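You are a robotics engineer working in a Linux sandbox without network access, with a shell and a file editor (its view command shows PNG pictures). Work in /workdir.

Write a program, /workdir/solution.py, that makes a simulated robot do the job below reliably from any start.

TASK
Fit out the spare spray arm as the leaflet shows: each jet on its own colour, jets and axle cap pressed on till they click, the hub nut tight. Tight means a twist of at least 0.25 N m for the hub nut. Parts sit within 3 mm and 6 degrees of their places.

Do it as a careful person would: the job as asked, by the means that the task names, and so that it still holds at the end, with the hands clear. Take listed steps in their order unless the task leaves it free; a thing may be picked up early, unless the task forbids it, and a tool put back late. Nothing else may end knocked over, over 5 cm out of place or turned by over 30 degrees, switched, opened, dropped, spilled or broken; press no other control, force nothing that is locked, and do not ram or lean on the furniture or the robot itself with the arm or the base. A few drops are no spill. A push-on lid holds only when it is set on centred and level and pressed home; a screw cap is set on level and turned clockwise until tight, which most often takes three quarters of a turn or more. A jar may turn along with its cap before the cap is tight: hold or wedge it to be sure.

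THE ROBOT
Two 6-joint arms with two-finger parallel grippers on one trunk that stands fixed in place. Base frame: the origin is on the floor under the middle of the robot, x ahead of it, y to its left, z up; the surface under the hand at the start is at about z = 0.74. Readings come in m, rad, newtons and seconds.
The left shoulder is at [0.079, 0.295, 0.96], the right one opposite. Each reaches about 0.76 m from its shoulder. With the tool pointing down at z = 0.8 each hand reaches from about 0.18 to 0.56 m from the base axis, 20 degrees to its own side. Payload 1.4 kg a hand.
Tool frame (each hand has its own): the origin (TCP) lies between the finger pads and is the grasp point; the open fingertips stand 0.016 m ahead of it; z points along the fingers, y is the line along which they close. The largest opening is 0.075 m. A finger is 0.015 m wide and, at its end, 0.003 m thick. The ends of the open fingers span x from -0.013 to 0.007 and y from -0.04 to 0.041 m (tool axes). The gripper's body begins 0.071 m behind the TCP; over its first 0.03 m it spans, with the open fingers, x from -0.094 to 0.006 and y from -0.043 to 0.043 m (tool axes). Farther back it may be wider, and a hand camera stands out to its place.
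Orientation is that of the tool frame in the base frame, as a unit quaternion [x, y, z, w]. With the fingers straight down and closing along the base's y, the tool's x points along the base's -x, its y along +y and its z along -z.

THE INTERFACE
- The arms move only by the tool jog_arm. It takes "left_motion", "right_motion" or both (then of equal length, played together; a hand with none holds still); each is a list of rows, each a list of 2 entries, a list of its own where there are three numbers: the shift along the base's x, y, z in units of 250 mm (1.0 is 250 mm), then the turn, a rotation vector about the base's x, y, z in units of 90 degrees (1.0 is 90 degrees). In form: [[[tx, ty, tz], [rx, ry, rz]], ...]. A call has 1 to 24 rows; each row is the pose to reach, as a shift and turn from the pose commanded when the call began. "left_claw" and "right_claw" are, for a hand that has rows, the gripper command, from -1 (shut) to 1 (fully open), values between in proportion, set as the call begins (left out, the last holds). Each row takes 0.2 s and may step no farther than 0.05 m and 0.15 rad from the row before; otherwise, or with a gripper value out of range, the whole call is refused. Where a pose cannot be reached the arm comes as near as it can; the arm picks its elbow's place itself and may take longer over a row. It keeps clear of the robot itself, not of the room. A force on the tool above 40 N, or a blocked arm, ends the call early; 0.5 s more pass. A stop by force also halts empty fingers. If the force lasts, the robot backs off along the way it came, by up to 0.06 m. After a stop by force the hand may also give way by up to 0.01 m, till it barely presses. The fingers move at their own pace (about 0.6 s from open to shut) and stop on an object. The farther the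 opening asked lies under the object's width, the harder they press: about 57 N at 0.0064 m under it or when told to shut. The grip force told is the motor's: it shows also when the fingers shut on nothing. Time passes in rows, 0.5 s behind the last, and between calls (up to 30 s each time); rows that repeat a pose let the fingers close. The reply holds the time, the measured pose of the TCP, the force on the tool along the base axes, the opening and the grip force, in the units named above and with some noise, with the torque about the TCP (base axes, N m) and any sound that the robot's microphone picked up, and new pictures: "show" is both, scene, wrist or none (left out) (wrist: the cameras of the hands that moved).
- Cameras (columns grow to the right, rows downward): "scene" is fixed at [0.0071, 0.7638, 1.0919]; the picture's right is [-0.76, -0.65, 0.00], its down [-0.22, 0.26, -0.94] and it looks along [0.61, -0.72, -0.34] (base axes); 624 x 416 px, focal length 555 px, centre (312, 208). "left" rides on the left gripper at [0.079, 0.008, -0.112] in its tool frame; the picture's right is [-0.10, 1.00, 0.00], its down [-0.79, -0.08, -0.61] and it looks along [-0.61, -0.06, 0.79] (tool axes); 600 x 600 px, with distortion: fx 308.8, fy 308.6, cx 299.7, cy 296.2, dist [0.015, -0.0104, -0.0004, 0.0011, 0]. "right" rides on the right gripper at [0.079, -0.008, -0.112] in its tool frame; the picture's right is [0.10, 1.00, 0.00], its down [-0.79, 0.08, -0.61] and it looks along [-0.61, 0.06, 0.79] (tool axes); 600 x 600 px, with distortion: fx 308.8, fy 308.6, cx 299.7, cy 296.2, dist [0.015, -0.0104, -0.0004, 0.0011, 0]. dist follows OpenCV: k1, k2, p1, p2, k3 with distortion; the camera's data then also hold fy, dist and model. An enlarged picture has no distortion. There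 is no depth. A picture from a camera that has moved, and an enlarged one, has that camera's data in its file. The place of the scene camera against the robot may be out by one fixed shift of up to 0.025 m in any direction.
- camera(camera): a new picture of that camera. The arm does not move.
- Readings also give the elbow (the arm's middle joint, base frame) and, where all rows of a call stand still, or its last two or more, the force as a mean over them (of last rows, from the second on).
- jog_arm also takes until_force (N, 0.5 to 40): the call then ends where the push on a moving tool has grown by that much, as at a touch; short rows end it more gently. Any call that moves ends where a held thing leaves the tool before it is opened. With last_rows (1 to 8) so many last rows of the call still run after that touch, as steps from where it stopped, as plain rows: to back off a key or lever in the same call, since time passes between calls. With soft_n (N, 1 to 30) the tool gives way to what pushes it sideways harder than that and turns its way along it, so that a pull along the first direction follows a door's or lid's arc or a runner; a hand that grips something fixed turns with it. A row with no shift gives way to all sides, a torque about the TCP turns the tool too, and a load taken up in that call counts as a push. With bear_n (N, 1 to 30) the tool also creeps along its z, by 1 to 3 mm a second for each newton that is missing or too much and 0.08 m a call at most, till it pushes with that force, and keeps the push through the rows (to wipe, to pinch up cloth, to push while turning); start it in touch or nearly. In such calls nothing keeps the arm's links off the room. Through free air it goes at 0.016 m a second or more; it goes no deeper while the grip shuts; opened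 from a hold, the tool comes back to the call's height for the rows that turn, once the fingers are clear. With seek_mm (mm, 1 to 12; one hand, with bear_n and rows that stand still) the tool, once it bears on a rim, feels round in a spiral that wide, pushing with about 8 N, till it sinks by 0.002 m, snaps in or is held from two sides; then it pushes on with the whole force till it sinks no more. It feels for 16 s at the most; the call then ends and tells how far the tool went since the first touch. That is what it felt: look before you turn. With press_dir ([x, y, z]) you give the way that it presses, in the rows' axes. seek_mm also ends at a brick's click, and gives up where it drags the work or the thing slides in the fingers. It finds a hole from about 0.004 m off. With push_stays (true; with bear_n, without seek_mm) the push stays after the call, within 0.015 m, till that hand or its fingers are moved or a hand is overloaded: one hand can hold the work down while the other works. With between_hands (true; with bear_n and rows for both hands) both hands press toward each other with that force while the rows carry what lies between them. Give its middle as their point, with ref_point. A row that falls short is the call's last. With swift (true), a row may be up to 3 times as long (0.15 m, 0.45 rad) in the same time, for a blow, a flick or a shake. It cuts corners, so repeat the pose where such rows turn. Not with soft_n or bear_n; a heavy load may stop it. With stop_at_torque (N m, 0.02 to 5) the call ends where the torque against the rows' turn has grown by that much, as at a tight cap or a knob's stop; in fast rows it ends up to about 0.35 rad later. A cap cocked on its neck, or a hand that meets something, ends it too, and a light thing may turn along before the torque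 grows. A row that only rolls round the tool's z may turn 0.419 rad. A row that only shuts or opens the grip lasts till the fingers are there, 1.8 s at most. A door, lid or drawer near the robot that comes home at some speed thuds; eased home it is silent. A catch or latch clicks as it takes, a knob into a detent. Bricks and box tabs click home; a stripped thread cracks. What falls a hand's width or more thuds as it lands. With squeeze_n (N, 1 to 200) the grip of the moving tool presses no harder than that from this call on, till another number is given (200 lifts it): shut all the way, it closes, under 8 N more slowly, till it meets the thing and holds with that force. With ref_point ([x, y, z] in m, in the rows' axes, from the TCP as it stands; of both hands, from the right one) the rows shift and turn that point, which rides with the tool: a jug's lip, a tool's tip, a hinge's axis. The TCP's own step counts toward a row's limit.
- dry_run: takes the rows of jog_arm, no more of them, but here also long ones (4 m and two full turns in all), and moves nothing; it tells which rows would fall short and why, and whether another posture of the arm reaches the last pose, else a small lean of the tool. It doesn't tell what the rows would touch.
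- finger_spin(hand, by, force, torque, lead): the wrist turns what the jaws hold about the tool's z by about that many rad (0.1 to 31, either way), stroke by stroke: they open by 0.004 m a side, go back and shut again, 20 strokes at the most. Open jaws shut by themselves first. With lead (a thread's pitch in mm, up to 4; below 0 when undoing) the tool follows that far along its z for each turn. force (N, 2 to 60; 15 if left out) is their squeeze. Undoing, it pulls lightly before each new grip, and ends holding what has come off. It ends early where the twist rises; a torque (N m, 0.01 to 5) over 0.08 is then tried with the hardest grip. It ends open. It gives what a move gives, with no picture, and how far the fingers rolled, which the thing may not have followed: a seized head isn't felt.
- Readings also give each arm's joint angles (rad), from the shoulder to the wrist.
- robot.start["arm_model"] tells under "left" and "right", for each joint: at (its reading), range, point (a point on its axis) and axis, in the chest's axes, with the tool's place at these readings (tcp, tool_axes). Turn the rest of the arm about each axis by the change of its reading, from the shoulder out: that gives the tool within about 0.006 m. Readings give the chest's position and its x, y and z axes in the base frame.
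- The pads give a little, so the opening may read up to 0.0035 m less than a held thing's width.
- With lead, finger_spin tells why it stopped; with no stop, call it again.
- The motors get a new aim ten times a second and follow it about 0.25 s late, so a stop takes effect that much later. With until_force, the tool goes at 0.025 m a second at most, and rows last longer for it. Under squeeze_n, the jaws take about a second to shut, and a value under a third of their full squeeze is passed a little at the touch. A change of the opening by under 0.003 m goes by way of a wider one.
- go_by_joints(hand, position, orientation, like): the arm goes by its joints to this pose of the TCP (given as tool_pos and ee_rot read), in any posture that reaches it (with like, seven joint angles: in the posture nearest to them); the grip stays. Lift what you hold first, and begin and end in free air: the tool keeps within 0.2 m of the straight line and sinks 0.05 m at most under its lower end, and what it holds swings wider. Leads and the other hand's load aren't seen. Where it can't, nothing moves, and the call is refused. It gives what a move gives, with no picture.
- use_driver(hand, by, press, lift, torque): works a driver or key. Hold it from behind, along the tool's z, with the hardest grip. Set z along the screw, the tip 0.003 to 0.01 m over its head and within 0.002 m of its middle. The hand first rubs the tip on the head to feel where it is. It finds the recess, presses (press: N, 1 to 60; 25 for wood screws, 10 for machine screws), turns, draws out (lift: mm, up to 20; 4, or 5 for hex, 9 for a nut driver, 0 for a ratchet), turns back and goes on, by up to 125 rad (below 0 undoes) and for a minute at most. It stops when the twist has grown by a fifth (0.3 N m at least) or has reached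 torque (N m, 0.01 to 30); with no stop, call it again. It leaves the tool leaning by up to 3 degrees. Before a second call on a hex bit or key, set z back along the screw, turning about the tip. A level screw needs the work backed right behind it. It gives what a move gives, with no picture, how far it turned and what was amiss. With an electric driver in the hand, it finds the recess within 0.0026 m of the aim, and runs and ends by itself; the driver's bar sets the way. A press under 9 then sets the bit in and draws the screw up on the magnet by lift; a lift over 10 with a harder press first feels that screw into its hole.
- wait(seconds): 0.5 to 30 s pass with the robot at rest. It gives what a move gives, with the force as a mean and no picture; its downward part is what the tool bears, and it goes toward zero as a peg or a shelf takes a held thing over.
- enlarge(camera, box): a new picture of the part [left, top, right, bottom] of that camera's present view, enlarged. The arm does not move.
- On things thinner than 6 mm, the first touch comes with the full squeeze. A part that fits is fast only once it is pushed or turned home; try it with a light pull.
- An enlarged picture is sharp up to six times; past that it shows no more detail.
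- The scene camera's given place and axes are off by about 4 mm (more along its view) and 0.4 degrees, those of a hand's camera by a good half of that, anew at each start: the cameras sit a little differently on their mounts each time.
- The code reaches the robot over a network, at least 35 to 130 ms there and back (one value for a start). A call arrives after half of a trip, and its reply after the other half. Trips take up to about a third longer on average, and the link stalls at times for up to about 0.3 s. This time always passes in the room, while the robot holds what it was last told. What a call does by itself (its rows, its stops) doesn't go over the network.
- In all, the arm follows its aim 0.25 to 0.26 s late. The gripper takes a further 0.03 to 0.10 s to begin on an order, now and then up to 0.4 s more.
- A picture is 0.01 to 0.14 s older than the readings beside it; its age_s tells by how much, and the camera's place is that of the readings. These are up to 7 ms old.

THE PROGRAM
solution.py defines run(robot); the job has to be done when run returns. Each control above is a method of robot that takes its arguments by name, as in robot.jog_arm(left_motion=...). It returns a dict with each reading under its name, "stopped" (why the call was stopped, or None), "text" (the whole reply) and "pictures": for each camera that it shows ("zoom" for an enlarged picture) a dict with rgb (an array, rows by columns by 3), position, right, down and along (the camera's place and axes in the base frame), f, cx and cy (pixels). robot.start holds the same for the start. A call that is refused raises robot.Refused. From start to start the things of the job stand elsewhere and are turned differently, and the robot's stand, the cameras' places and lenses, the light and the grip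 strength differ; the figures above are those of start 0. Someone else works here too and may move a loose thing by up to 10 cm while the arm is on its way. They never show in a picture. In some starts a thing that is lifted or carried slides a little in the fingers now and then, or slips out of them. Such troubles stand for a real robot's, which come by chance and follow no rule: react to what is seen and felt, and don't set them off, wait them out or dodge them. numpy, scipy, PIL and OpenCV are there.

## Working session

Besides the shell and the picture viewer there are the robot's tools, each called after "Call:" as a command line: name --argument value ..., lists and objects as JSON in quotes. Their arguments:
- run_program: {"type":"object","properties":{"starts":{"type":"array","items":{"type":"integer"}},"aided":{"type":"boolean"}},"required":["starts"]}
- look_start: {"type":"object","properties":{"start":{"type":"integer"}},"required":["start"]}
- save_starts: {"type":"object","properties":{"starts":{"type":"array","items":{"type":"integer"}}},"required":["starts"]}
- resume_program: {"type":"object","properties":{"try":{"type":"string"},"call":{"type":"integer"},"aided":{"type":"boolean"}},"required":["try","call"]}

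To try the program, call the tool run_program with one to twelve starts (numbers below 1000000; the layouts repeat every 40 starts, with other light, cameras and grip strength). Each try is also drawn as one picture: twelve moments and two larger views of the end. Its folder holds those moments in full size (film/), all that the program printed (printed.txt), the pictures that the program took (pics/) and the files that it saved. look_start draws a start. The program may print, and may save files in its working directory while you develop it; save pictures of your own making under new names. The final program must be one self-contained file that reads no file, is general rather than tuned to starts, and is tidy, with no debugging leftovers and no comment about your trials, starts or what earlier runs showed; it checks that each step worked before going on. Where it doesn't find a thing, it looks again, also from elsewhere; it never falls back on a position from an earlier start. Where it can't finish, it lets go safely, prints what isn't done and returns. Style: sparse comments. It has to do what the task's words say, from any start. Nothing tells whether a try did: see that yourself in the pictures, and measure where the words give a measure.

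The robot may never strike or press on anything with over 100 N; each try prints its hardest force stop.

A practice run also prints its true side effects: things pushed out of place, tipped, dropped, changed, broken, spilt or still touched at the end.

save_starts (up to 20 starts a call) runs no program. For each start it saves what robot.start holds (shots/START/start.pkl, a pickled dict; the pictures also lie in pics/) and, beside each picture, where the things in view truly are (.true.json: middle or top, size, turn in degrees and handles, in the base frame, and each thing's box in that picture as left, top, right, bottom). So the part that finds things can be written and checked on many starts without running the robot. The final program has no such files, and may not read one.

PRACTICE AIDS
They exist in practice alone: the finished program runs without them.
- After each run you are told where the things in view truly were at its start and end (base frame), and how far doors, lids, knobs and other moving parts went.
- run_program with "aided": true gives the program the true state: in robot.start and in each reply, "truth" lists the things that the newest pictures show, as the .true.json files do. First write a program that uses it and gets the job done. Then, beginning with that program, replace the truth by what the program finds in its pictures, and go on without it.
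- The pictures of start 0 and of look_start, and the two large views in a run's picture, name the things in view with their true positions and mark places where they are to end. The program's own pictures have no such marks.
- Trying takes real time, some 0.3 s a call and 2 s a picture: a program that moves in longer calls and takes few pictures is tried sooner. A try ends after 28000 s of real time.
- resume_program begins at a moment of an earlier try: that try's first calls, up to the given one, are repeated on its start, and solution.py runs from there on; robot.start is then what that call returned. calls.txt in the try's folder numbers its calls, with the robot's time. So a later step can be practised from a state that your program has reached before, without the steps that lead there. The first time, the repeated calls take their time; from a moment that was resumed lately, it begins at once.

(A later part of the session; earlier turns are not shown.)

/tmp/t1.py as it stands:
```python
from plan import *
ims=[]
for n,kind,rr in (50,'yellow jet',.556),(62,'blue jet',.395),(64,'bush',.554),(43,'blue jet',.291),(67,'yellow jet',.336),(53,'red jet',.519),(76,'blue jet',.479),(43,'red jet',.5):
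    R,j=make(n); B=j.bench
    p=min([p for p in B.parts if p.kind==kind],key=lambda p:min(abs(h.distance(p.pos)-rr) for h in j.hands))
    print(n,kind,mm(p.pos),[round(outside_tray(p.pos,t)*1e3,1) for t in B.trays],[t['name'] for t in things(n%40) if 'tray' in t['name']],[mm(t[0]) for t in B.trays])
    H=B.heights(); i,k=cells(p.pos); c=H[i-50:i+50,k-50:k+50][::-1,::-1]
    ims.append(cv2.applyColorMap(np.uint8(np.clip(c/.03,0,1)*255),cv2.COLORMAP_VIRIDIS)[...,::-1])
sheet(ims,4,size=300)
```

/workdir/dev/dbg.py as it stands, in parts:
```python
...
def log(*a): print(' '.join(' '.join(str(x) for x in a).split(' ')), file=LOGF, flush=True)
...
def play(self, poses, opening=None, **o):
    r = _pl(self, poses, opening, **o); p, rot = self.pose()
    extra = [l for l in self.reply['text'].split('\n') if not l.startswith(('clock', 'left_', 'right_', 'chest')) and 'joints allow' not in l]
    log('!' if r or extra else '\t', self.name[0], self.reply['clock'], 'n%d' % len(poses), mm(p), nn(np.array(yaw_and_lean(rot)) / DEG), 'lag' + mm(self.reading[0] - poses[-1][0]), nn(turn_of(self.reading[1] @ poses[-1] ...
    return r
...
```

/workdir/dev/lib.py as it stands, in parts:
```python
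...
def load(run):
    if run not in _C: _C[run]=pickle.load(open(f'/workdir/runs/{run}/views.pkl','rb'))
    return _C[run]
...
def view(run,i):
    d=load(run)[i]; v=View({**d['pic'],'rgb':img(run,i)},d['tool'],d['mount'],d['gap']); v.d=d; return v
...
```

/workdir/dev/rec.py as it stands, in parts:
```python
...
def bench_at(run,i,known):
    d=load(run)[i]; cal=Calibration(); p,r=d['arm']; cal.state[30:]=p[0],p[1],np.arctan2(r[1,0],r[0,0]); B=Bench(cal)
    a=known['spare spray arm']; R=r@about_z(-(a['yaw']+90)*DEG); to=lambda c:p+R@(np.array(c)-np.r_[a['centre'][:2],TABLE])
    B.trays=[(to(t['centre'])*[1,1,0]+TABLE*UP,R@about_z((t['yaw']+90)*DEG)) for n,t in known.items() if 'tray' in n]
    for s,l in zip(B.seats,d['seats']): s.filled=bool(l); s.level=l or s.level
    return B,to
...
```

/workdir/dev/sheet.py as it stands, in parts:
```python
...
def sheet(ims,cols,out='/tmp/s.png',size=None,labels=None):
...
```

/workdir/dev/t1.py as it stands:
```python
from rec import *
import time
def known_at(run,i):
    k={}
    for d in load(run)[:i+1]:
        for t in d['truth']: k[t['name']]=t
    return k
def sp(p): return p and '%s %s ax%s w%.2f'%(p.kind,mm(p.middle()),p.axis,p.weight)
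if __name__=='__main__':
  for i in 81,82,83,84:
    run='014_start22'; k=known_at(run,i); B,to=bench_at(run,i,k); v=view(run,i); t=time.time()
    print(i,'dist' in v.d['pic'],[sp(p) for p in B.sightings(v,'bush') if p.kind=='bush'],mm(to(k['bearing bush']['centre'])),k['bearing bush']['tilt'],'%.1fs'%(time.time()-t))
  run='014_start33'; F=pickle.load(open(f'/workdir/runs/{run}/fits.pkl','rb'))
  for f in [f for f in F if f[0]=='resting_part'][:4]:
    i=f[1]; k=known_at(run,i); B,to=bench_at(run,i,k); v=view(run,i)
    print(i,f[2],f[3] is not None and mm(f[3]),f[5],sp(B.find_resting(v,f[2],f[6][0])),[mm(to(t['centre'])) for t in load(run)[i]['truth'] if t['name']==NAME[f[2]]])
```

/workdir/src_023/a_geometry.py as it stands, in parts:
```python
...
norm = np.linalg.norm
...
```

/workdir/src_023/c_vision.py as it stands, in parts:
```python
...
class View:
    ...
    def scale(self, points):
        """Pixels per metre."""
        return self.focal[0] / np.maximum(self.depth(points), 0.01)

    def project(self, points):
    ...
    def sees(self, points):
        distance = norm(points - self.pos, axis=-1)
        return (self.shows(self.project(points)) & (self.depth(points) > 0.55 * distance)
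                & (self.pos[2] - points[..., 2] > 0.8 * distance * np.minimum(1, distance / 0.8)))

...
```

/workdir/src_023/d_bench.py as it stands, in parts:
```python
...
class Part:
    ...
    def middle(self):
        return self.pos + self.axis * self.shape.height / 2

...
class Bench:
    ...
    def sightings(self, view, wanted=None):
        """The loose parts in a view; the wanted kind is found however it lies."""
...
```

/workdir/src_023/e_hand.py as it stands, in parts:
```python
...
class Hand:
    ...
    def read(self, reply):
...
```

View /tmp/s.png

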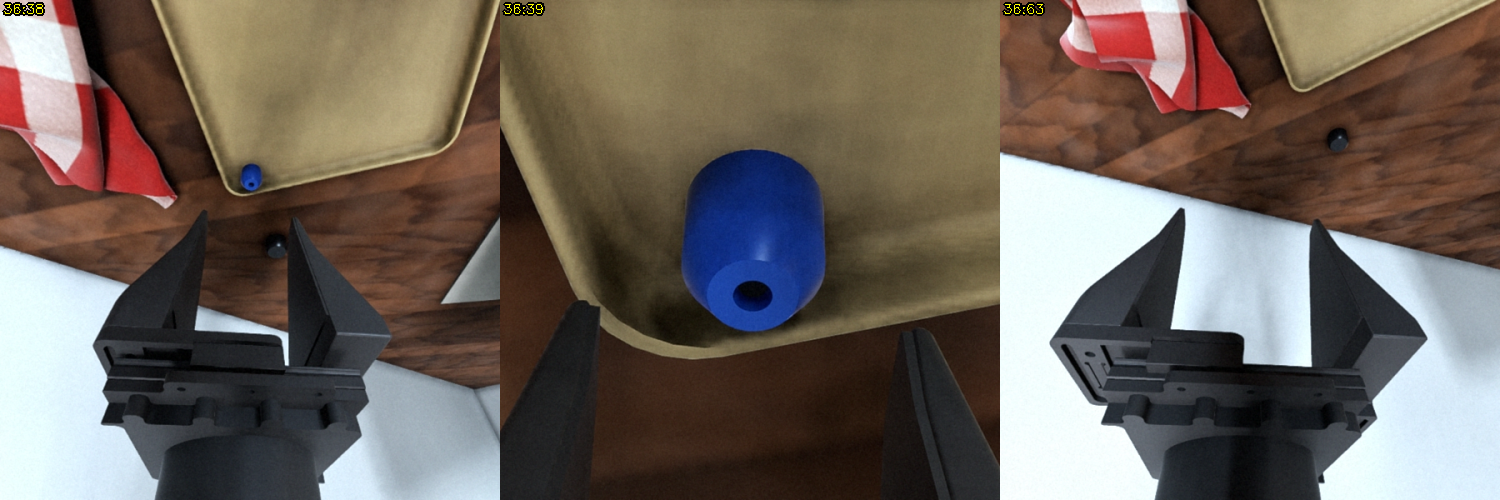

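```bash
cd /workdir; sed -i "s/and 'joints allow' not in l\]/and 'joints allow' not in l and 'stops so far' not in l]/" dev/dbg.py; cat > dev/lg.sh <<'EOF'
#!/bin/bash
# lg.sh RUN 'from' 'to' [width] : part of a log
sed -E "s/,? ?'stops so far[^']*'//; s/ +\[\]$//; s/ lag(\([^)]*\)) \([^)]*\)/ lag\1/; s/ M\([^)]*\)//" /workdir/runs/$1/log.txt | awk "/$2/{f=1} f{print} f&&/$3/&&NR>n+1&&s{exit} f{s=1}" | cut -c1-${4:-220}
EOF
for s in 11 22; do dev/lg.sh 023_start$s survey NOTHING | grep -E "force|>fill|push_home.*False" | cut -c1-200 | grep -B1 -E "force|False"; done
```

```text
>fill seat[yellow jet -60] t210 c154
 push_home R seat[yellow jet -60] (389.9,-195.7,740.4) = False TRUE(2.0,1.0,26.0) tilt6 yaw-123 arm(409.0,-128.0)0
 push_home R seat[yellow jet -60] (389.1,-196.4,739.6) = False TRUE(1.0,1.0,26.0) tilt4 yaw-123 arm(409.0,-128.0)0
--
>fill seat[seal 0] t371 c294
! r 391.7 n65 (327.8,124.6,782.9) (48.3,3.5) lag(28.0,674.3,-173.6) F(-8.1,-15.4,-4.7) gap(74.8)  stopped in row 7 (right hand): the force on the tool passed its limit at 40 N (the readings are from a
! r 393.3 n61 (324.6,119.9,790.1) (48.5,2.4) lag(24.8,669.4,-166.8) F(4.1,6.4,-2.6) gap(74.8)  stopped in row 3 (right hand): the force on the tool passed its limit at 40 N (the readings are from afte
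! r 395.2 n62 (325.6,121.5,799.5) (48.5,3.2) lag(25.8,670.9,-157.1) F(3.4,6.1,-0.7) gap(74.8)  stopped in row 5 (right hand): the force on the tool passed its limit at 40 N (the readings are from afte
! r 396.8 n62 (324.0,118.5,796.7) (48.5,2.3) lag(24.2,667.9,-160.2) F(5.3,8.3,-1.6) gap(74.8)  stopped in row 3 (right hand): the force on the tool passed its limit at 40 N (the readings are from afte
! r 398.3 n42 (322.6,116.2,795.6) (48.5,1.7) lag(-43.9,152.1,-104.6) F(4.8,7.6,-2.6) gap(74.8)  stopped in row 3 (right hand): the force on the tool passed its limit at 40 N (the readings are from aft
! r 401.3 n13 (322.8,115.3,789.3) (48.3,1.3) lag(-24.6,-61.1,-49.1) F(4.0,7.6,-1.6) gap(74.8)  stopped in row 3 (right hand): the force on the tool passed its limit at 40 N (the readings are from afte
 push_home R seat[seal 0] (396.4,-136.5,739.7) = False TRUE(1.0,0.0,55.1) tilt1 yaw-132 arm(410.0,-127.0)0
 push_home R seat[seal 0] (397.1,-136.0,740.5) = False TRUE(-1.0,0.0,57.1) tilt1 yaw-132 arm(411.0,-126.0)0
 push_home R seat[seal 0] (398.8,-135.1,740.2) = False TRUE(1.0,1.0,57.1) tilt1 yaw-132 arm(414.0,-125.0)0
>fill seat[bush 0] t507 c422
! r 1678.9 n60 (333.8,147.5,800.4) (39.1,9.7) lag(-9.8,-15.6,-25.6) F(-1.6,-1.0,-4.6) gap(75.1)  stopped in row 12 (right hand): the force on the tool passed its limit at 40 N (the readings are from a
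>fill seat[yellow jet -60] t232 c161
! r 257.0 n6 (696.5,-544.0,801.9) (-21.0,45.9) lag(-10.6,-1.1,9.8) F(12.6,-5.4,-3.8) gap(29.6)  stopped in row 4 (right hand): the force on the tool passed its limit at 40 N (the readings are from aft
! r 259.1 n7 (693.2,-542.7,794.3) (-20.9,44.9) lag(-20.2,4.6,-26.1) F(0.1,-1.1,1.4) gap(48.5)  stopped in row 2 (right hand): the force on the tool passed its limit at 40 N (the readings are from afte
>fill seat[blue jet -97] t316 c219
! r 326.3 n5 (593.8,-470.6,805.0) (-6.2,16.7) lag(-16.7,3.7,10.5) F(-11.1,3.8,-5.7) gap(28.6)  stopped in row 3 (right hand): the force on the tool passed its limit at 40 N (the readings are from afte
--
>fill seat[seal 0] t460 c313
! r 481.0 n47 (476.4,169.1,771.9) (46.2,31.2) lag(-29.4,340.6,-46.3) F(-4.9,-6.3,-3.3) gap(38.1)  stopped in row 1 (right hand): the force on the tool passed its limit at 40 N (the readings are from a
```

```bash
cd /workdir; dev/lg.sh 023_start11 '>fill seat.seal' ' r 393.3' 330; echo; dev/lg.sh 023_start22 ' r 25[0-6]' ' r 259.1' 330 | tail -8;  dev/lg.sh 023_start22 '>fill seat.blue jet -97' ' r 326.3' 150; dev/lg.sh 023_start22 '>pick R seal' ' r 481.0' 150
```

```text
>fill seat[seal 0] t371 c294
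	 r 373.9 n8 (360.7,-231.4,900.0) (11.8,5.9) lag(-0.3,-0.3,-0.1) F(4.1,0.8,0.0) gap(74.8)   
 sight_arm v70 = [(396.9,-137.8,739.8) R(-0.1,-0.0,-1.1)] 
 resting_part v70 seal (657.8,-176.6,740.0) [0.740] = fit(668.9,-172.3,746.9)(0.25,-0.13,0.96) s0.66 n63 q0.67 
 resting_part v70 seal (409.8,91.4,740.0) [0.740] = None 
	 r 377.2 n10 (357.3,-34.7,900.5) (40.3,6.5) lag(-1.6,-0.1,0.6) F(-4.1,-3.6,-0.3) gap(74.8)   
 sight_arm v71 = [(397.3,-136.7,739.9) R(0.0,-0.1,-1.1)] 
 resting_part v71 seal (209.2,138.8,740.0) [0.740] = None 
 resting_part v71 seal (217.2,116.8,740.0) [0.740] = None 
 resting_part v71 seal (297.2,262.8,752.0) [0.752 0.744] = None 
 plan_pick seal(342.0,164.9,752.1) w0.78 seat[seal 0] = [R (y49 l15 s2.5 r0) None] 
	 r 387.8 n38 (341.5,162.8,825.8) (49.0,14.3) lag(-0.0,-1.3,-3.1) F(-15.8,-27.1,-3.9) gap(74.8)   
 resting_part v72 seal (219.9,175.3,740.0) [0.740] = None 
 resting_part v72 seal (417.9,83.3,740.0) [0.740] = None 
 resting_part v72 seal (391.9,85.3,740.0) [0.740] = None 
! r 391.7 n65 (327.8,124.6,782.9) (48.3,3.5) lag(28.0,674.3,-173.6) F(-8.1,-15.4,-4.7) gap(74.8)  stopped in row 7 (right hand): the force on the tool passed its limit at 40 N (the readings are from after the stop); the commanded pose is now the measured one [, 'stopped in row 7 (right hand): the force on the tool passed its lim
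 sight_arm v73 = None 
! r 393.3 n61 (324.6,119.9,790.1) (48.5,2.4) lag(24.8,669.4,-166.8) F(4.1,6.4,-2.6) gap(74.8)  stopped in row 3 (right hand): the force on the tool passed its limit at 40 N (the readings are from after the stop); the commanded pose is now the measured one [, 'stopped in row 3 (right hand): the force on the tool passed its limit 

	 r 255.5 n44 (703.3,-546.4,818.2) (-21.0,48.2) lag(1.0,0.2,-0.4) F(-25.4,10.4,-0.2) gap(48.5)   
 resting_part v42 yellow jet (705.8,-543.6,740.0) [0.740] = fit(723.5,-549.2,741.7)(-0.00,-0.00,1.00) s0.93 n118 q0.95 
! r 257.0 n6 (696.5,-544.0,801.9) (-21.0,45.9) lag(-10.6,-1.1,9.8) F(12.6,-5.4,-3.8) gap(29.6)  stopped in row 4 (right hand): the force on the tool passed its limit at 40 N (the readings are from after the stop); the commanded pose is now the measured one [, 'stopped in row 4 (right hand): the force on the tool passed its limit
 >free_hands  t257 c168
 plan_pick yellow jet(723.8,-549.2,740.3) w0.89 seat[yellow jet -60] = [R (y-11 l53 s0.0 r0) 0.925] 
! r 259.1 n7 (693.2,-542.7,794.3) (-20.9,44.9) lag(-20.2,4.6,-26.1) F(0.1,-1.1,1.4) gap(48.5)  stopped in row 2 (right hand): the force on the tool passed its limit at 40 N (the readings are from after the stop); the commanded pose is now the measured one [, 'stopped in row 2 (right hand): the force on the tool passed its limit 
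>fill seat[blue jet -97] t316 c219
 plan_pick blue jet(605.9,-474.2,742.6) w0.92 seat[blue jet -97] = [R (y-6 l20 s0.0 r0) None] 
! r 324.9 n36 (604.8,-474.8,825.6) (-6.3,20.5) lag(1.7,-0.8,3.0) F(-10.1,3.2,-0.2) gap(48.6)
! r 326.3 n5 (593.8,-470.6,805.0) (-6.2,16.7) lag(-16.7,3.7,10.5) F(-11.1,3.8,-5.7) gap(28.6)  stopped in row 3 (right hand): the force on the tool pa
 >pick R seal(488.1,180.2,752.3) w1.00 (y46 l35 s0.0 r0) t472 c318
! r 477.6 n20 (481.1,175.3,768.7) (46.2,34.0) lag(-3.7,-1.3,-5.2) F(8.4,8.9,-3.1) gap(52.9)
! r 478.6 n1 (484.2,178.8,774.4) (46.2,34.8) lag(-0.6,2.0,0.9) F(-6.5,-8.7,1.5) gap(38.1)
! r 479.7 n3 (486.3,182.0,797.3) (46.3,35.6) lag(1.4,4.8,4.1) F(-3.9,-5.9,2.1) gap(38.1)
! r 481.0 n47 (476.4,169.1,771.9) (46.2,31.2) lag(-29.4,340.6,-46.3) F(-4.9,-6.3,-3.3) gap(38.1)  stopped in row 1 (right hand): the force on the tool
```

```bash
cd /workdir; dev/lg.sh 023_start11 '>pick R seal' 'push_home.*True' 140 | grep -v held_part | sed 's/ gap(.*//' | awk 'NR>6' | head -64
```

```text
! r 420.7 n1 (339.7,166.5,771.0) (58.9,15.4) lag(0.5,1.8,0.1) F(-1.2,-2.0,-0.6)
! r 421.9 n3 (342.0,168.2,791.6) (58.9,16.1) lag(2.7,3.1,1.1) F(-5.1,-8.0,0.3)
! r 432.4 n46 (398.6,-135.1,822.7) (16.3,15.7) lag(2.3,2.0,3.8) F(-1.9,-1.4,2.5)
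 measure_load R = None seal(1.4,0.1,13.3)(-0.26,-0.01,-0.97) w1.00
 sight_arm v81 = [(396.4,-136.4,739.7) R(0.1,-0.0,-1.0)] 
! r 433.4 n1 (395.3,-136.3,819.7) (16.3,15.3) lag(1.5,2.1,2.5) F(2.1,0.9,-0.3)
! r 434.2 n1 (394.1,-137.0,817.3) (16.3,15.3) lag(0.9,2.0,2.1) F(4.2,2.0,0.2)
! r 434.9 n1 (395.1,-136.8,816.5) (16.3,15.7) lag(1.7,2.4,3.4) F(-0.4,0.1,2.2)
! r 435.7 n1 (395.0,-138.0,814.4) (16.2,15.7) lag(2.2,1.4,3.3) F(0.6,0.3,1.8)
! r 436.5 n1 (394.4,-136.6,813.1) (16.3,15.7) lag(1.9,2.5,3.9) F(-1.1,-1.1,1.9)
! r 437.3 n1 (394.3,-136.7,811.2) (16.3,15.7) lag(1.8,2.8,4.0) F(-0.3,-1.0,2.7)
! r 438.1 n1 (394.3,-137.4,807.8) (16.3,15.7) lag(1.8,2.5,2.6) F(-0.6,-0.1,1.2)
! r 438.8 n1 (394.9,-137.5,806.9) (16.2,15.7) lag(2.4,2.4,2.4) F(0.0,0.2,2.0)
! r 439.6 n1 (393.6,-137.1,804.4) (16.3,15.7) lag(1.4,2.7,2.8) F(0.5,-1.3,2.9)
! r 440.4 n1 (393.9,-137.1,801.0) (16.2,15.6) lag(1.3,2.8,2.3) F(-2.7,-1.8,1.0)
! r 441.2 n1 (394.1,-137.3,798.0) (16.2,15.7) lag(1.2,2.7,2.3) F(0.8,-0.1,2.5)
! r 441.9 n1 (394.1,-137.6,795.6) (16.2,15.7) lag(1.1,2.4,2.9) F(0.6,0.6,2.4)
! r 442.7 n1 (394.0,-136.7,792.4) (16.3,15.6) lag(0.8,3.2,2.6) F(0.3,-0.4,1.7)
! r 443.5 n1 (394.1,-136.8,789.3) (16.2,15.6) lag(0.7,3.5,2.4) F(0.3,0.5,2.8)
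! r 444.3 n1 (394.5,-137.5,786.4) (16.1,15.6) lag(1.0,3.1,2.5) F(0.1,0.8,2.2)
! r 445.2 n1 (394.1,-137.0,783.8) (16.2,15.6) lag(0.7,3.5,2.9) F(3.1,1.0,0.3)
! r 445.9 n1 (393.7,-137.0,780.5) (16.3,15.7) lag(0.0,3.7,2.5) F(0.6,0.3,2.2)
! r 446.7 n1 (393.9,-138.2,778.0) (16.1,15.6) lag(-0.1,2.7,3.0) F(-0.9,-1.0,4.0)
! r 447.5 n1 (393.7,-138.2,777.1) (16.1,15.5) lag(-0.5,2.1,5.0) F(-6.1,-2.5,9.3)
  foot_height R (396.4,-136.5,739.7) = 0.026 (-0.7,-0.9,24.2)
! r 448.3 n1 (394.2,-136.1,778.5) (16.2,15.4) lag(0.4,2.2,1.9) F(-6.5,-2.7,1.5)
  foot_height R (396.4,-136.5,739.7) = 0.026 (-0.2,1.2,25.5)
! r 450.4 n8 (395.6,-136.9,810.1) (16.2,15.6) lag(1.9,1.3,-1.2) F(0.7,-0.7,-3.7)
 push_home R seat[seal 0] (396.4,-136.5,739.7) = False TRUE(1.0,0.0,55.1) tilt1 yaw-132 arm(410.0,-127.0)0
! r 451.2 n1 (396.0,-135.9,817.9) (16.2,15.5) lag(1.6,1.8,-0.3) F(1.0,0.8,-2.5)
 measure_load R = None seal(1.4,0.1,13.4)(-0.26,-0.01,-0.97) w1.00
 sight_arm v83 = [(397.3,-135.9,740.5) R(0.1,-0.2,-1.0)] 
! r 452.3 n1 (395.5,-136.2,817.1) (16.2,15.5) lag(1.8,2.1,0.9) F(2.6,1.4,0.5)
! r 453.1 n1 (394.1,-136.8,815.6) (16.2,15.4) lag(0.8,1.8,1.4) F(3.3,1.5,0.2)
! r 453.8 n1 (395.2,-136.4,814.8) (16.2,15.6) lag(1.4,2.3,2.6) F(-0.4,-1.2,2.5)
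! r 454.6 n1 (394.8,-136.6,812.8) (16.2,15.7) lag(1.1,2.3,2.6) F(-0.9,0.2,1.4)
! r 455.4 n1 (394.2,-137.4,810.7) (16.1,15.5) lag(0.4,1.7,2.4) F(-1.8,-2.0,2.1)
! r 456.2 n1 (394.2,-136.3,809.0) (16.2,15.5) lag(-0.1,2.5,2.7) F(-0.7,-1.0,2.0)
! r 456.9 n1 (394.4,-137.5,807.7) (16.1,15.4) lag(-0.3,1.6,2.3) F(-3.9,-2.4,1.3)
! r 457.7 n1 (395.7,-137.0,806.2) (16.1,15.3) lag(0.6,1.7,3.8) F(-6.0,-2.8,3.2)
! r 458.5 n1 (395.0,-136.7,801.2) (16.2,15.2) lag(0.3,1.9,1.7) F(-3.9,-2.0,2.2)
! r 459.3 n1 (394.7,-136.3,799.5) (16.3,15.2) lag(0.0,2.3,3.0) F(-0.3,-0.8,3.2)
! r 460.0 n1 (394.9,-136.6,795.9) (16.2,15.3) lag(0.0,2.4,2.3) F(-0.5,-0.7,1.6)
! r 460.8 n1 (395.3,-136.9,792.9) (16.2,15.2) lag(0.4,2.3,2.2) F(-2.3,-1.3,2.4)
! r 461.6 n1 (394.9,-136.6,791.3) (16.2,15.3) lag(0.1,2.5,3.6) F(0.4,0.5,3.0)
! r 462.4 n1 (395.4,-137.0,787.7) (16.2,15.2) lag(0.6,2.3,2.9) F(-1.9,-0.4,3.5)
! r 463.2 n1 (395.5,-137.5,785.0) (16.1,15.4) lag(0.9,1.6,3.3) F(-1.6,-1.2,1.9)
! r 463.9 n1 (395.2,-137.0,782.1) (16.1,15.3) lag(0.9,1.7,3.3) F(-1.6,-0.1,2.7)
! r 464.7 n1 (395.5,-136.7,779.1) (16.0,15.3) lag(1.2,1.9,3.2) F(-0.2,0.9,1.8)
! r 465.5 n1 (395.5,-136.7,777.5) (16.0,15.3) lag(1.5,2.0,4.6) F(-3.6,-2.4,6.7)
! r 466.3 n1 (394.7,-136.3,776.5) (16.2,15.2) lag(1.0,2.5,6.6) F(-1.1,0.3,14.7)
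  foot_height R (397.1,-136.0,740.5) = 0.026 (-0.3,0.5,22.7)
! r 467.1 n1 (394.7,-135.1,778.4) (16.3,15.3) lag(-0.1,1.3,2.1) F(-5.2,-3.8,2.4)
  foot_height R (397.1,-136.0,740.5) = 0.025 (-0.3,1.7,24.5)
! r 469.2 n8 (394.7,-134.8,811.8) (16.3,15.4) lag(0.0,1.5,0.0) F(0.5,-0.8,-2.6)
 push_home R seat[seal 0] (397.1,-136.0,740.5) = False TRUE(-1.0,0.0,57.1) tilt1 yaw-132 arm(411.0,-126.0)0
! r 470.1 n1 (395.2,-135.4,819.5) (16.2,15.4) lag(0.9,2.3,1.2) F(2.0,0.2,-3.0)
 measure_load R = None seal(1.3,0.1,13.4)(-0.26,-0.01,-0.97) w1.00
 sight_arm v85 = [(397.9,-135.3,740.2) R(0.2,-0.3,-1.1)] 
! r 471.1 n1 (395.2,-136.6,819.2) (16.0,15.4) lag(0.3,1.4,2.9) F(-3.9,-1.2,0.7)
! r 472.0 n1 (396.1,-135.3,817.6) (16.0,15.3) lag(0.3,2.3,3.3) F(-4.3,-1.7,0.2)
! r 472.8 n1 (396.7,-135.9,814.9) (15.9,15.2) lag(0.5,2.1,2.5) F(-4.4,-1.5,1.0)
! r 473.6 n1 (397.6,-135.2,812.9) (16.0,15.3) lag(1.4,2.8,2.5) F(-0.4,1.4,1.5)
! r 474.3 n1 (397.8,-135.5,811.0) (16.0,15.3) lag(2.1,3.0,2.6) F(-0.6,-0.2,3.0)
```

```bash
cd /workdir; dev/lg.sh 023_start25 '>fill seat.blue jet 72' '>set_down' 175 | sed 's/seat\[blue jet 72\]//; s/blue jet//g' | head -90
```

```text
>fill  t196 c143
 plan_pick (745.8,121.3,740.0) w0.92  = [L (y-15 l55 s0.0 r25) 0.908] 
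	 r 206.3 n40 (279.5,-518.4,956.1) (-45.2,0.2) lag(0.4,0.8,-3.8) F(3.6,-3.3,1.2) gap(24.8)   
	 l 218.6 n52 (734.7,121.2,822.3) (-29.7,53.9) lag(-1.1,0.1,3.3) F(0.2,0.8,2.3) gap(48.6)   
	 l 221.1 n8 (735.4,121.7,792.7) (-29.9,53.8) lag(-1.8,0.1,0.6) F(-4.7,1.4,1.9) gap(28.6)   
 resting_part v39  (747.2,121.8,748.0) [0.740] = fit(747.9,120.7,739.4)(0.00,-0.00,1.00) s0.99 n124 q0.99 
 plan_pick (747.9,120.7,739.4) w1.00  [L (y-15 l55 s0.0 r25)] = [L (y-35 l56 s0.0 r33) 0.908] 
	 l 226.1 n17 (735.0,123.3,793.1) (-54.4,54.5) lag(-2.5,-0.4,0.4) F(-11.4,3.6,1.1) gap(28.6)   
 resting_part v40  (747.9,120.7,747.4) [0.740] = fit(747.3,117.8,739.5)(-0.00,-0.00,1.00) s1.00 n125 q1.00 
 plan_pick (747.3,117.8,739.5) w1.00  [L (y-35 l56 s0.0 r33)] = [L (y-35 l56 s0.0 r33) 0.908] 
 >pick L (747.3,117.8,739.5) w1.00 (y-35 l56 s0.0 r33) t226 c153
	 l 228.7 n5 (735.4,120.8,764.6) (-54.8,54.5) lag(-1.6,-0.1,0.4) F(-11.3,2.9,3.7) gap(28.6)   
	 l 229.7 n2 (736.8,121.2,762.7) (-54.6,54.8) lag(-1.1,0.3,1.6) F(0.6,0.6,1.5) gap(28.6)   
	 l 230.4 n1 (737.4,120.8,761.0) (-54.6,54.8) lag(-0.6,0.1,2.9) F(-11.2,2.8,4.2) gap(28.6)   
	 l 231.2 n1 (738.3,120.5,760.3) (-54.5,55.1) lag(0.6,-0.2,4.1) F(-15.2,2.9,6.5) gap(28.6)   
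	 l 232.0 n1 (738.7,119.5,760.8) (-54.3,55.9) lag(1.9,-1.4,5.6) F(8.3,-0.9,2.8) gap(28.5)   
	 l 232.9 n2 (738.8,120.4,760.4) (-54.2,56.1) lag(3.2,-1.3,6.8) F(-0.9,0.6,3.9) gap(28.5)   
	 l 233.9 n2 (738.7,120.3,760.6) (-54.1,56.2) lag(4.3,-1.8,8.3) F(6.7,-0.8,1.6) gap(28.5)   
	 l 234.7 n1 (738.6,120.3,760.1) (-53.9,56.5) lag(5.2,-2.1,9.2) F(4.4,-0.5,3.7) gap(28.5)   
	 l 236.3 n5 (739.3,119.6,761.9) (-54.4,55.3) lag(0.5,-0.6,1.7) F(-9.0,2.5,2.7) gap(28.6)   
	 l 237.2 n1 (739.0,118.8,762.5) (-54.8,55.5) lag(0.2,-1.4,2.3) F(-13.6,3.8,4.3) gap(0.0)   
SETBACK in pick L (747.3,117.8,739.5) w1.00 (y-35 l56 s0.0 r33) : the  is not in the fingers t237
 >free_hands  t237 c163
	 l 238.6 n1 (738.5,118.6,762.0) (-54.9,55.3) lag(-0.3,-1.6,1.8) F(-5.4,1.3,1.7) gap(25.0)   
	 l 239.8 n3 (737.8,119.9,778.2) (-54.8,54.9) lag(-1.0,-0.2,-2.0) F(1.1,-1.0,-2.6) gap(25.0)   
	 l 248.0 n35 (538.4,165.0,960.7) (-15.6,38.4) lag(-1.4,-0.4,-0.1) F(6.7,-1.9,0.2) gap(74.5)   
 sight_arm v41 = [(512.5,-161.4,739.9) R(0.0,-0.0,-0.2)] 
 plan_pick (754.8,130.0,740.2) w0.63  = [L (y-34 l58 s0.0 r33) 0.908] 
	 l 257.0 n33 (741.5,133.0,821.8) (-52.6,56.4) lag(-2.5,0.0,2.1) F(4.1,-1.3,1.0) gap(48.4)   
	 l 260.4 n12 (741.2,134.1,792.9) (-53.0,56.3) lag(-3.1,-0.8,0.4) F(-7.8,1.8,2.3) gap(28.5)   
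 resting_part v43  (755.1,131.8,748.2) [0.740] = fit(754.8,130.7,739.1)(-0.00,-0.00,1.00) s1.00 n125 q1.00 
 plan_pick (754.8,130.7,739.1) w1.00  [L (y-34 l58 s0.0 r33)] = [L (y-34 l58 s0.0 r33) 0.908] 
 >pick L (754.8,130.7,739.1) w1.00 (y-34 l58 s0.0 r33) t260 c173
	 l 263.0 n5 (742.0,133.2,764.4) (-52.9,56.3) lag(-2.0,-0.5,0.8) F(-11.3,2.0,2.8) gap(28.5)   
	 l 263.9 n2 (744.2,132.9,762.0) (-52.9,56.7) lag(-1.0,-1.1,1.5) F(0.2,0.3,1.8) gap(28.5)   
	 l 264.7 n1 (744.7,133.0,760.5) (-52.6,56.8) lag(-0.3,-1.5,3.0) F(-1.5,0.4,3.6) gap(28.5)   
	 l 265.5 n1 (745.4,134.5,759.8) (-52.7,57.0) lag(0.8,-0.4,4.3) F(-3.7,1.2,4.9) gap(28.5)   
	 l 266.2 n1 (745.7,133.4,759.9) (-52.5,57.7) lag(2.0,-1.0,5.7) F(-8.7,2.2,5.4) gap(28.5)   
	 l 267.0 n1 (745.9,133.6,760.1) (-52.3,58.1) lag(3.3,-1.0,7.2) F(5.8,-1.2,3.3) gap(28.5)   
	 l 267.8 n1 (745.9,133.3,760.3) (-52.1,58.5) lag(4.5,-1.3,8.9) F(8.3,-1.7,2.5) gap(28.5)   
	 l 268.6 n1 (745.5,133.0,760.0) (-52.0,59.0) lag(5.4,-1.9,10.4) F(8.4,-1.7,3.3) gap(28.3)   
	 l 270.1 n5 (746.4,132.5,763.2) (-52.7,57.1) lag(0.6,-0.4,2.8) F(-8.7,2.5,1.6) gap(28.5)   
SETBACK in pick L (754.8,130.7,739.1) w1.00 (y-34 l58 s0.0 r33) : the fingers came down on something beside the  t270
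 >free_hands  t270 c182
 plan_pick (754.8,130.7,739.1) w1.00  = [L (y-44 l60 s0.0 r33) 0.908] 
	 l 274.9 n16 (742.8,136.0,820.3) (-61.8,58.3) lag(-1.6,0.3,2.1) F(-10.7,1.8,2.5) gap(48.4)   
	 l 278.4 n13 (742.7,135.4,792.9) (-62.3,57.9) lag(-1.5,-0.4,0.8) F(-11.7,3.1,3.7) gap(28.5)   
 resting_part v45  (754.5,130.7,747.1) [0.740] = fit(754.7,130.7,737.9)(-0.00,-0.00,1.00) s0.99 n124 q0.99 
 plan_pick (754.7,130.7,737.9) w1.00  [L (y-44 l60 s0.0 r33)] = [L (y-24 l55 s0.0 r50) 0.908] 
	 l 283.7 n18 (741.8,130.7,794.7) (-57.9,49.7) lag(-1.2,0.2,0.6) F(-13.5,3.6,1.8) gap(28.5)   
 resting_part v46  (754.7,130.7,745.9) [0.740] = fit(754.7,131.9,739.7)(-0.00,-0.00,1.00) s1.00 n127 q1.00 
 plan_pick (754.7,131.9,739.7) w1.00  [L (y-24 l55 s0.0 r50)] = [L (y-44 l61 s0.0 r33) 0.908] 
	 l 288.3 n15 (742.3,137.0,792.4) (-61.3,59.7) lag(-1.8,-0.2,0.6) F(-10.8,1.8,2.2) gap(28.5)   
 resting_part v47  (754.7,131.9,747.7) [0.740] = fit(754.6,129.7,739.4)(-0.00,-0.00,1.00) s1.00 n125 q1.00 
 plan_pick (754.6,129.7,739.4) w1.00  [L (y-44 l61 s0.0 r33)] = [L (y-44 l60 s0.0 r33) 0.908] 
 >pick L (754.6,129.7,739.4) w1.00 (y-44 l60 s0.0 r33) t288 c190
	 l 291.7 n9 (742.6,134.9,763.4) (-61.9,58.2) lag(-1.5,0.2,-0.1) F(-13.0,3.1,4.0) gap(28.5)   
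	 l 292.9 n3 (743.5,134.9,761.1) (-62.1,58.2) lag(-1.7,0.3,0.6) F(-8.2,1.7,2.3) gap(28.5)   
	 l 293.8 n2 (744.9,134.2,760.5) (-61.9,58.6) lag(-0.7,-0.3,2.5) F(-11.0,2.0,3.7) gap(28.5)   
	 l 294.6 n1 (745.4,134.0,760.1) (-61.9,58.7) lag(0.2,-0.9,4.0) F(-8.3,1.8,5.1) gap(28.5)   
	 l 295.6 n2 (746.4,134.2,760.6) (-61.8,59.3) lag(1.9,-1.1,6.1) F(7.8,0.1,1.9) gap(28.5)   
	 l 296.7 n2 (746.4,133.9,760.7) (-61.6,59.8) lag(3.3,-1.7,8.1) F(8.9,-1.0,0.5) gap(28.5)   
	 l 297.6 n2 (745.8,133.8,759.8) (-61.7,59.9) lag(4.0,-2.3,9.3) F(6.4,-0.4,3.6) gap(28.5)   
	 l 299.6 n7 (745.7,133.7,763.0) (-61.9,58.7) lag(-0.3,-0.1,2.9) F(-7.5,1.7,1.8) gap(28.5)   
SETBACK in pick L (754.6,129.7,739.4) w1.00 (y-44 l60 s0.0 r33) : the fingers came down on something beside the  t300
 >free_hands  t300 c198
 plan_pick (754.6,129.7,739.4) w1.00  = [L (y-24 l55 s0.0 r41) 0.908] 
	 l 305.3 n21 (740.7,128.9,818.1) (-50.5,51.7) lag(-2.8,-1.1,-2.0) F(12.4,-2.5,-3.3) gap(48.4)   
	 l 307.2 n5 (739.3,133.0,795.6) (-50.4,51.8) lag(-2.2,-0.4,1.9) F(8.4,-1.7,-0.3) gap(28.5)   
 resting_part v49  (752.7,133.1,747.4) [0.740] = fit(755.3,134.8,739.0)(-0.00,-0.00,1.00) s1.00 n127 q1.00 
 plan_pick (755.3,134.8,739.0) w1.00  [L (y-24 l55 s0.0 r41)] = [L (y-23 l55 s0.0 r41) 0.908] 
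 >pick L (755.3,134.8,739.0) w1.00 (y-23 l55 s0.0 r41) t307 c202
	 l 310.2 n7 (742.5,134.7,764.7) (-50.1,51.7) lag(-1.7,-0.3,-0.0) F(3.5,-0.8,-0.5) gap(28.5)   
	 l 311.2 n2 (745.1,134.7,763.5) (-49.6,52.5) lag(-0.1,-0.5,1.9) F(-10.1,3.5,2.0) gap(28.5)   
	 l 311.9 n1 (745.2,134.5,761.8) (-49.8,52.3) lag(0.4,-0.8,3.2) F(-6.2,1.3,3.1) gap(28.5)   
	 l 312.7 n1 (745.5,134.6,761.8) (-49.5,52.7) lag(1.4,-1.0,5.2) F(-9.6,2.2,3.8) gap(28.5)   
	 l 313.5 n1 (746.0,134.9,761.4) (-49.2,53.2) lag(2.7,-1.0,7.0) F(-4.6,0.7,6.0) gap(28.5)   
	 l 314.3 n1 (745.9,134.7,761.4) (-49.1,53.6) lag(3.7,-1.3,8.7) F(6.3,-0.8,4.7) gap(28.5)   
	 l 315.0 n1 (745.8,134.9,761.2) (-49.0,54.1) lag(4.7,-1.3,10.1) F(3.4,-1.3,4.4) gap(28.3)   
	 l 316.6 n5 (746.6,134.9,764.0) (-49.6,52.6) lag(0.5,0.1,2.5) F(-9.1,2.6,2.7) gap(28.5)   
SETBACK in pick L (755.3,134.8,739.0) w1.00 (y-23 l55 s0.0 r41) : the fingers came down on something beside the  t317
 >free_hands  t317 c210
 plan_pick (755.3,134.8,739.0) w1.00  = [L (y-43 l60 s0.0 r33) 0.908] 
	 l 321.7 n18 (744.2,139.5,820.7) (-61.8,57.7) lag(-0.9,-0.3,2.6) F(-2.8,0.6,1.9) gap(48.4)   
	 l 325.4 n14 (743.0,136.1,792.0) (-61.7,57.7) lag(-1.6,0.5,-0.2) F(-12.0,1.4,2.1) gap(28.5)   
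 resting_part v51  (754.9,130.6,747.0) [0.740] = fit(754.9,130.6,738.9)(-0.00,-0.00,1.00) s1.00 n125 q1.00 
 plan_pick (754.9,130.6,738.9) w1.00  [L (y-43 l60 s0.0 r33)] = [L (y-34 l58 s0.0 r33) 0.908] 
 >pick L (754.9,130.6,738.9) w1.00 (y-34 l58 s0.0 r33) t325 c214
	 l 328.8 n9 (742.4,134.5,763.0) (-53.2,56.1) lag(-1.7,0.9,-0.4) F(-11.1,1.9,3.9) gap(28.5)   
	 l 329.8 n2 (743.2,134.3,761.3) (-53.2,56.3) lag(-1.9,1.2,0.9) F(-10.1,2.6,2.8) gap(28.5)   
```

```bash
cd /workdir; dev/lg.sh 023_start25 '>pick L bush' 'SETBACK' 150 | tail -5; grep -h "push_home.*False" runs/023_start{25,9,3}/log.txt | cut -c1-150; python3 - <<'EOF'
import glob,re,collections
G=collections.defaultdict(list)
for f in glob.glob('/workdir/runs/023_*/log.txt'):
    L=open(f).read().split('\n')
    for i,l in enumerate(L):
        m=re.match(r' *>pick . ([a-z ]+)\(.* r(-?\d+)\)',l)
        if m:
            g=[float(x) for x in re.findall(r'gap\(([\d.]+)\)','\n'.join(L[i+1:i+14]))]
            c=[x for x in g if x<g[0]-5]
            if c: G[m[1].split()[-1]+('R' if m[2]!='0' else '')].append(c[0])
for k in G: print(k,sorted(G[k]) if len(G[k])<20 else (min(G[k]),max(G[k])))
EOF
dev/lg.sh 023_start3 '>tighten' 'SETBACK' 170 | tail -22 | head -16
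```

```text
	 l 612.5 n1 (667.7,73.6,761.2) (-20.2,40.2) lag(-0.1,0.6,1.4) F(-8.5,3.2,2.6) gap(57.0)   
	 l 614.0 n1 (668.0,73.1,761.5) (-20.1,40.2) lag(0.1,0.1,1.7) F(-8.3,3.3,1.3) gap(42.0)   
	 l 615.4 n1 (667.9,73.4,761.9) (-20.0,40.3) lag(0.1,0.4,2.1) F(2.7,-0.2,-0.1) gap(51.0)   
	 l 616.5 n3 (665.9,74.4,777.9) (-20.1,39.9) lag(-2.0,1.6,-1.9) F(-9.3,3.2,-1.7) gap(51.0)   
SETBACK in pick L bush(671.9,71.9,739.9) w1.00 (y-20 l40 s0.0 r0) : the fingers did not close on the bush alone t616
 push_home L seat[blue jet 155] (515.8,-6.5,739.8) = False TRUE(-1.0,-1.0,30.0) tilt0 yaw170 arm(515.0,-163.0)0
 push_home R seat[washer -150] (505.9,-312.4,740.0) = False TRUE(-0.8,-0.1,48.8) tilt1 yaw-82 arm(516.0,-163.0)-2
 push_home R seat[washer -150] (505.9,-311.1,740.3) = False TRUE(-0.8,-0.1,48.8) tilt1 yaw-82 arm(516.0,-163.0)-2
 push_home R seat[washer -150] (507.1,-311.3,740.1) = False TRUE(0.2,-0.1,47.8) tilt0 yaw-82 arm(516.0,-163.0)-2
 push_home R seat[disc -150] (506.7,-317.6,740.5) = False TRUE(-2.4,-1.1,48.3) tilt1 yaw-175 arm(511.0,-164.0)-1
 push_home R seat[washer -150] (493.1,-166.1,739.6) = False TRUE(-1.4,-1.5,46.8) tilt0 yaw-73 arm(510.0,-21.0)-4
jet (14.4, 15.0)
jetR [0.0, 13.0]
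seal [38.1, 38.1, 38.2, 38.2, 38.2, 38.2, 38.2, 38.3, 38.5, 38.5, 38.6, 38.6]
bush [32.8, 33.0, 33.1, 33.1, 33.2, 33.3, 33.3, 33.5, 33.6, 33.8, 33.8, 42.0]
nut [40.2, 40.3, 40.5, 40.5, 40.6, 40.6, 40.6, 40.6, 40.9, 41.0]
washer [24.1, 24.3, 24.3, 24.3, 24.4, 24.4, 24.5, 24.5, 24.6, 24.8]
disc [54.0, 54.1, 54.3, 54.4, 54.4, 54.6, 54.6, 54.7, 54.7, 54.9]
cap [0.0, 20.5, 20.6, 20.7, 20.7, 20.7, 20.7, 20.7, 20.7, 20.8, 20.8]
	 r 708.9 n1 (505.3,-22.8,802.7) (81.7,24.6) lag(-1.1,-1.3,1.4) F(-7.7,-2.7,0.7) gap(56.5)   
	 r 709.8 n1 (505.2,-22.3,798.7) (81.7,24.6) lag(-1.1,-1.0,0.4) F(-9.7,-6.1,1.1) gap(56.5)   
	 r 711.3 n1 (504.9,-22.3,797.3) (81.6,24.9) lag(-1.4,-1.0,-0.9) F(7.6,4.1,0.7) gap(40.6)   
! r 712.4 n22 (507.6,-22.4,797.3) (78.0,24.9) lag(7.1,-2.2,3.3) F(-8.0,-3.8,-0.2) gap(40.6) {'stop_at_torque': 0.38} stopped in row 3 (right hand): the torque grew by the
	 r 713.6 n3 (505.9,-22.1,796.7) (77.4,24.9) lag(-0.3,-0.8,0.5) F(-4.9,-3.2,0.8) gap(40.6)   
	 r 714.8 n3 (504.9,-21.8,796.9) (76.7,24.9) lag(-1.3,-0.4,0.7) F(7.0,2.9,1.2) gap(40.6)   
	 r 716.0 n3 (503.5,-21.7,796.8) (75.6,24.8) lag(-2.6,-0.2,0.6) F(7.2,1.8,2.6) gap(40.6)   
	 r 717.2 n3 (502.5,-22.0,796.8) (74.4,24.9) lag(-3.6,-0.4,0.5) F(0.6,-0.2,2.5) gap(40.6)   
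	 r 718.4 n3 (501.1,-21.5,796.6) (73.2,24.7) lag(-4.9,0.1,0.3) F(2.5,0.1,2.2) gap(40.6)   
  stroke R (505.8,-18.8,777.5) (508.2,-19.5,786.1) 1.920 0.550 = 0.550 
	 r 719.2 n1 (498.2,-22.0,796.1) (74.0,24.6) lag(-3.0,-0.5,-0.7) F(6.1,3.2,-0.9) gap(55.7)   
	 r 720.4 n3 (501.8,-21.6,804.3) (82.7,25.0) lag(-3.5,0.9,0.0) F(-10.4,-4.7,0.5) gap(55.7)   
  sight_arm v109 = None 
   part_on_post v110 nut (505.9,-19.1,778.0) 0.015 = None 
  height_on R seat[nut 0] [(505.9,-19.1,740.0) R(0.0,0.0,-0.8)] = None TRUE(0.0,0.0,37.1) tilt0 yaw-130 arm(511.0,-23.0)-3
	 r 722.3 n1 (498.9,-21.4,803.7) (83.2,25.0) lag(-2.9,0.2,-0.7) F(2.0,2.0,0.6) gap(67.7)   
```

```bash
cd /workdir; sed -n 281,538p runs/023_start24/log.txt | grep -E "resting_part.*fit|plan_pick" | cut -c1-150; cd dev; cat > t2.py <<'EOF'
from t1 import *
ims=[];lab=[]
for run,k,c,rng in ('023_start24','red jet',[.3595,.349,.748],range(0,100)),('023_start38','bush',[.261,.526,.746],range(0,90)):
  c=np.array(c)
  for i in rng:
    d=load(run)[i]
    if 'dist' not in d['pic'] or i<2: continue
    v=view(run,i)
    if v.sees(c): 
        B,to=bench_at(run,max(i,18),known_at(run,max(i,18))); w=max([p.weight for p in B.sightings(v) if p.kind==k and norm(p.middle()-c)<.04]+[0])
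        h=int(v.scale(c)*.07); ims.append(cv2.getRectSubPix(img(run,i),(2*h,2*h),tuple(map(float,v.project(c))))); lab.append('%d s%d w%.2f'%(i,v.scale(c),w))
sheet(ims,9,size=160,labels=lab)
EOF
python3 t2.py; grep -n ">fill" ../runs/023_start33/log.txt | cut -c1-60
```

```text
 resting_part v62 red jet (495.0,-551.9,740.0) [0.740] = fit(498.0,-562.1,752.2)(0.36,0.81,-0.47) s0.77 n116 q0.66 
 plan_pick red jet(498.0,-562.1,752.2)(0.36,0.81,-0.47) w0.35 seat[red jet -197] = [R (y246 l51 s0.0 r0) -1.012] 
 resting_part v63 red jet (499.4,-552.5,740.0) [0.740] = fit(484.0,-576.5,752.5)(0.91,-0.12,-0.40) s0.64 n78 q0.64 
 resting_part v65 red jet (554.5,-678.5,740.0) [0.740] = fit(551.9,-684.5,752.0)(0.26,0.87,-0.42) s0.75 n114 q0.75 
 plan_pick red jet(551.9,-684.5,752.0)(0.26,0.87,-0.42) w0.45 seat[red jet -197] = [R (y-17 l35 s0.0 r0) 0.611] 
 resting_part v68 red jet (559.9,-674.5,740.0) [0.740] = fit(565.9,-674.0,752.0)(-0.83,-0.12,-0.55) s0.79 n96 q0.78 
 resting_part v69 red jet (554.7,-673.8,740.0) [0.740] = fit(562.7,-674.1,752.1)(-0.87,-0.11,-0.49) s0.77 n93 q0.76 
 resting_part v72 red jet (491.9,-551.8,740.0) [0.740] = fit(497.8,-563.0,752.2)(0.35,0.81,-0.48) s0.81 n123 q0.68 
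 plan_pick red jet(497.8,-563.0,752.2)(0.35,0.81,-0.48) w0.37 seat[red jet -197] = [R (y-23 l25 s0.0 r0) 0.436] 
 resting_part v73 red jet (432.3,-632.2,740.0) [0.740] = fit(434.8,-641.3,739.0)(-0.00,-0.00,1.00) s0.55 n73 q0.68 
 resting_part v75 red jet (607.8,-639.1,740.0) [0.740] = fit(616.5,-635.9,747.9)(-0.51,-0.86,-0.01) s0.67 n62 q0.65 
 resting_part v75 red jet (553.8,-677.1,740.0) [0.740] = fit(551.6,-683.3,752.0)(0.25,0.87,-0.43) s0.75 n113 q0.74 
 resting_part v76 red jet (496.4,-553.7,740.0) [0.740] = fit(497.8,-563.1,751.9)(0.35,0.81,-0.47) s0.75 n114 q0.75 
 plan_pick red jet(497.8,-563.1,751.9)(0.35,0.81,-0.47) w0.45 seat[red jet -197] = [R (y-23 l25 s0.0 r0) 0.436] 
 resting_part v77 red jet (433.0,-631.7,740.0) [0.740] = fit(435.1,-640.1,739.4)(-0.00,0.00,1.00) s0.62 n83 q0.74 
 resting_part v80 red jet (491.4,-552.0,740.0) [0.740] = fit(494.9,-561.8,752.2)(0.36,0.81,-0.47) s0.82 n124 q0.67 
 plan_pick red jet(494.9,-561.8,752.2)(0.36,0.81,-0.47) w0.36 seat[red jet -197] = [R (y66 l-35 s0.0 r0) 0.908] 
 resting_part v84 red jet (549.5,-675.5,740.0) [0.740] = fit(566.7,-679.4,751.8)(-0.83,-0.15,-0.54) s0.84 n103 q0.81 
 resting_part v85 red jet (491.0,-551.4,740.0) [0.740] = fit(495.4,-561.9,752.1)(0.35,0.81,-0.47) s0.77 n117 q0.65 
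 resting_part v88 red jet (562.8,-564.4,740.0) [0.740] = fit(578.0,-582.0,747.8)(0.42,0.89,-0.21) s0.78 n80 q0.63 
 resting_part v97 red jet (353.1,339.7,740.0) [0.740] = fit(361.3,347.5,739.3)(-0.00,0.00,1.00) s0.96 n136 q0.98 
 plan_pick red jet(361.3,347.5,740.1) w0.76 seat[red jet -197] = [L (y50 l5 s2.5 r0) 0.087] 
 resting_part v99 red jet (360.9,348.8,748.1) [0.740] = fit(360.3,349.2,739.8)(-0.00,-0.00,1.00) s0.98 n143 q0.99 
 plan_pick red jet(360.3,349.2,739.8) w1.00 seat[red jet -197] [L (y50 l5 s2.5 r0)] = [L (y50 l5 s2.5 r0) 0.087] 
 plan_pick red jet(369.5,4.2,740.0) w1.00 seat[red jet -197] = [R (y35 l5 s0.0 r0) None] 
 resting_part v101 red jet (369.8,4.2,748.0) [0.740] = fit(369.4,4.1,740.2)(0.00,-0.00,1.00) s0.99 n143 q1.00 
 plan_pick red jet(369.4,4.1,740.2) w1.00 seat[red jet -197] [R (y35 l5 s0.0 r0)] = [R (y35 l5 s0.0 r0) None] 
40:>fill seat[red jet 195] t70 c35
74:>fill seat[blue jet 155] t112 c63
109:>fill seat[yellow jet 115] t144 c92
145:>fill seat[blue jet 72] t173 c122
196:>fill seat[yellow jet -60] t236 c165
230:>fill seat[blue jet -97] t269 c194
378:>fill seat[red jet -197] t538 c335
436:>fill seat[seal 0] t609 c387
483:>fill seat[bush 0] t653 c425
529:>fill seat[nut 0] t693 c461
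715:>fill seat[washer -150] t922 c614
757:>fill seat[disc -150] t954 c649
796:>fill seat[cap -150] t986 c681
```

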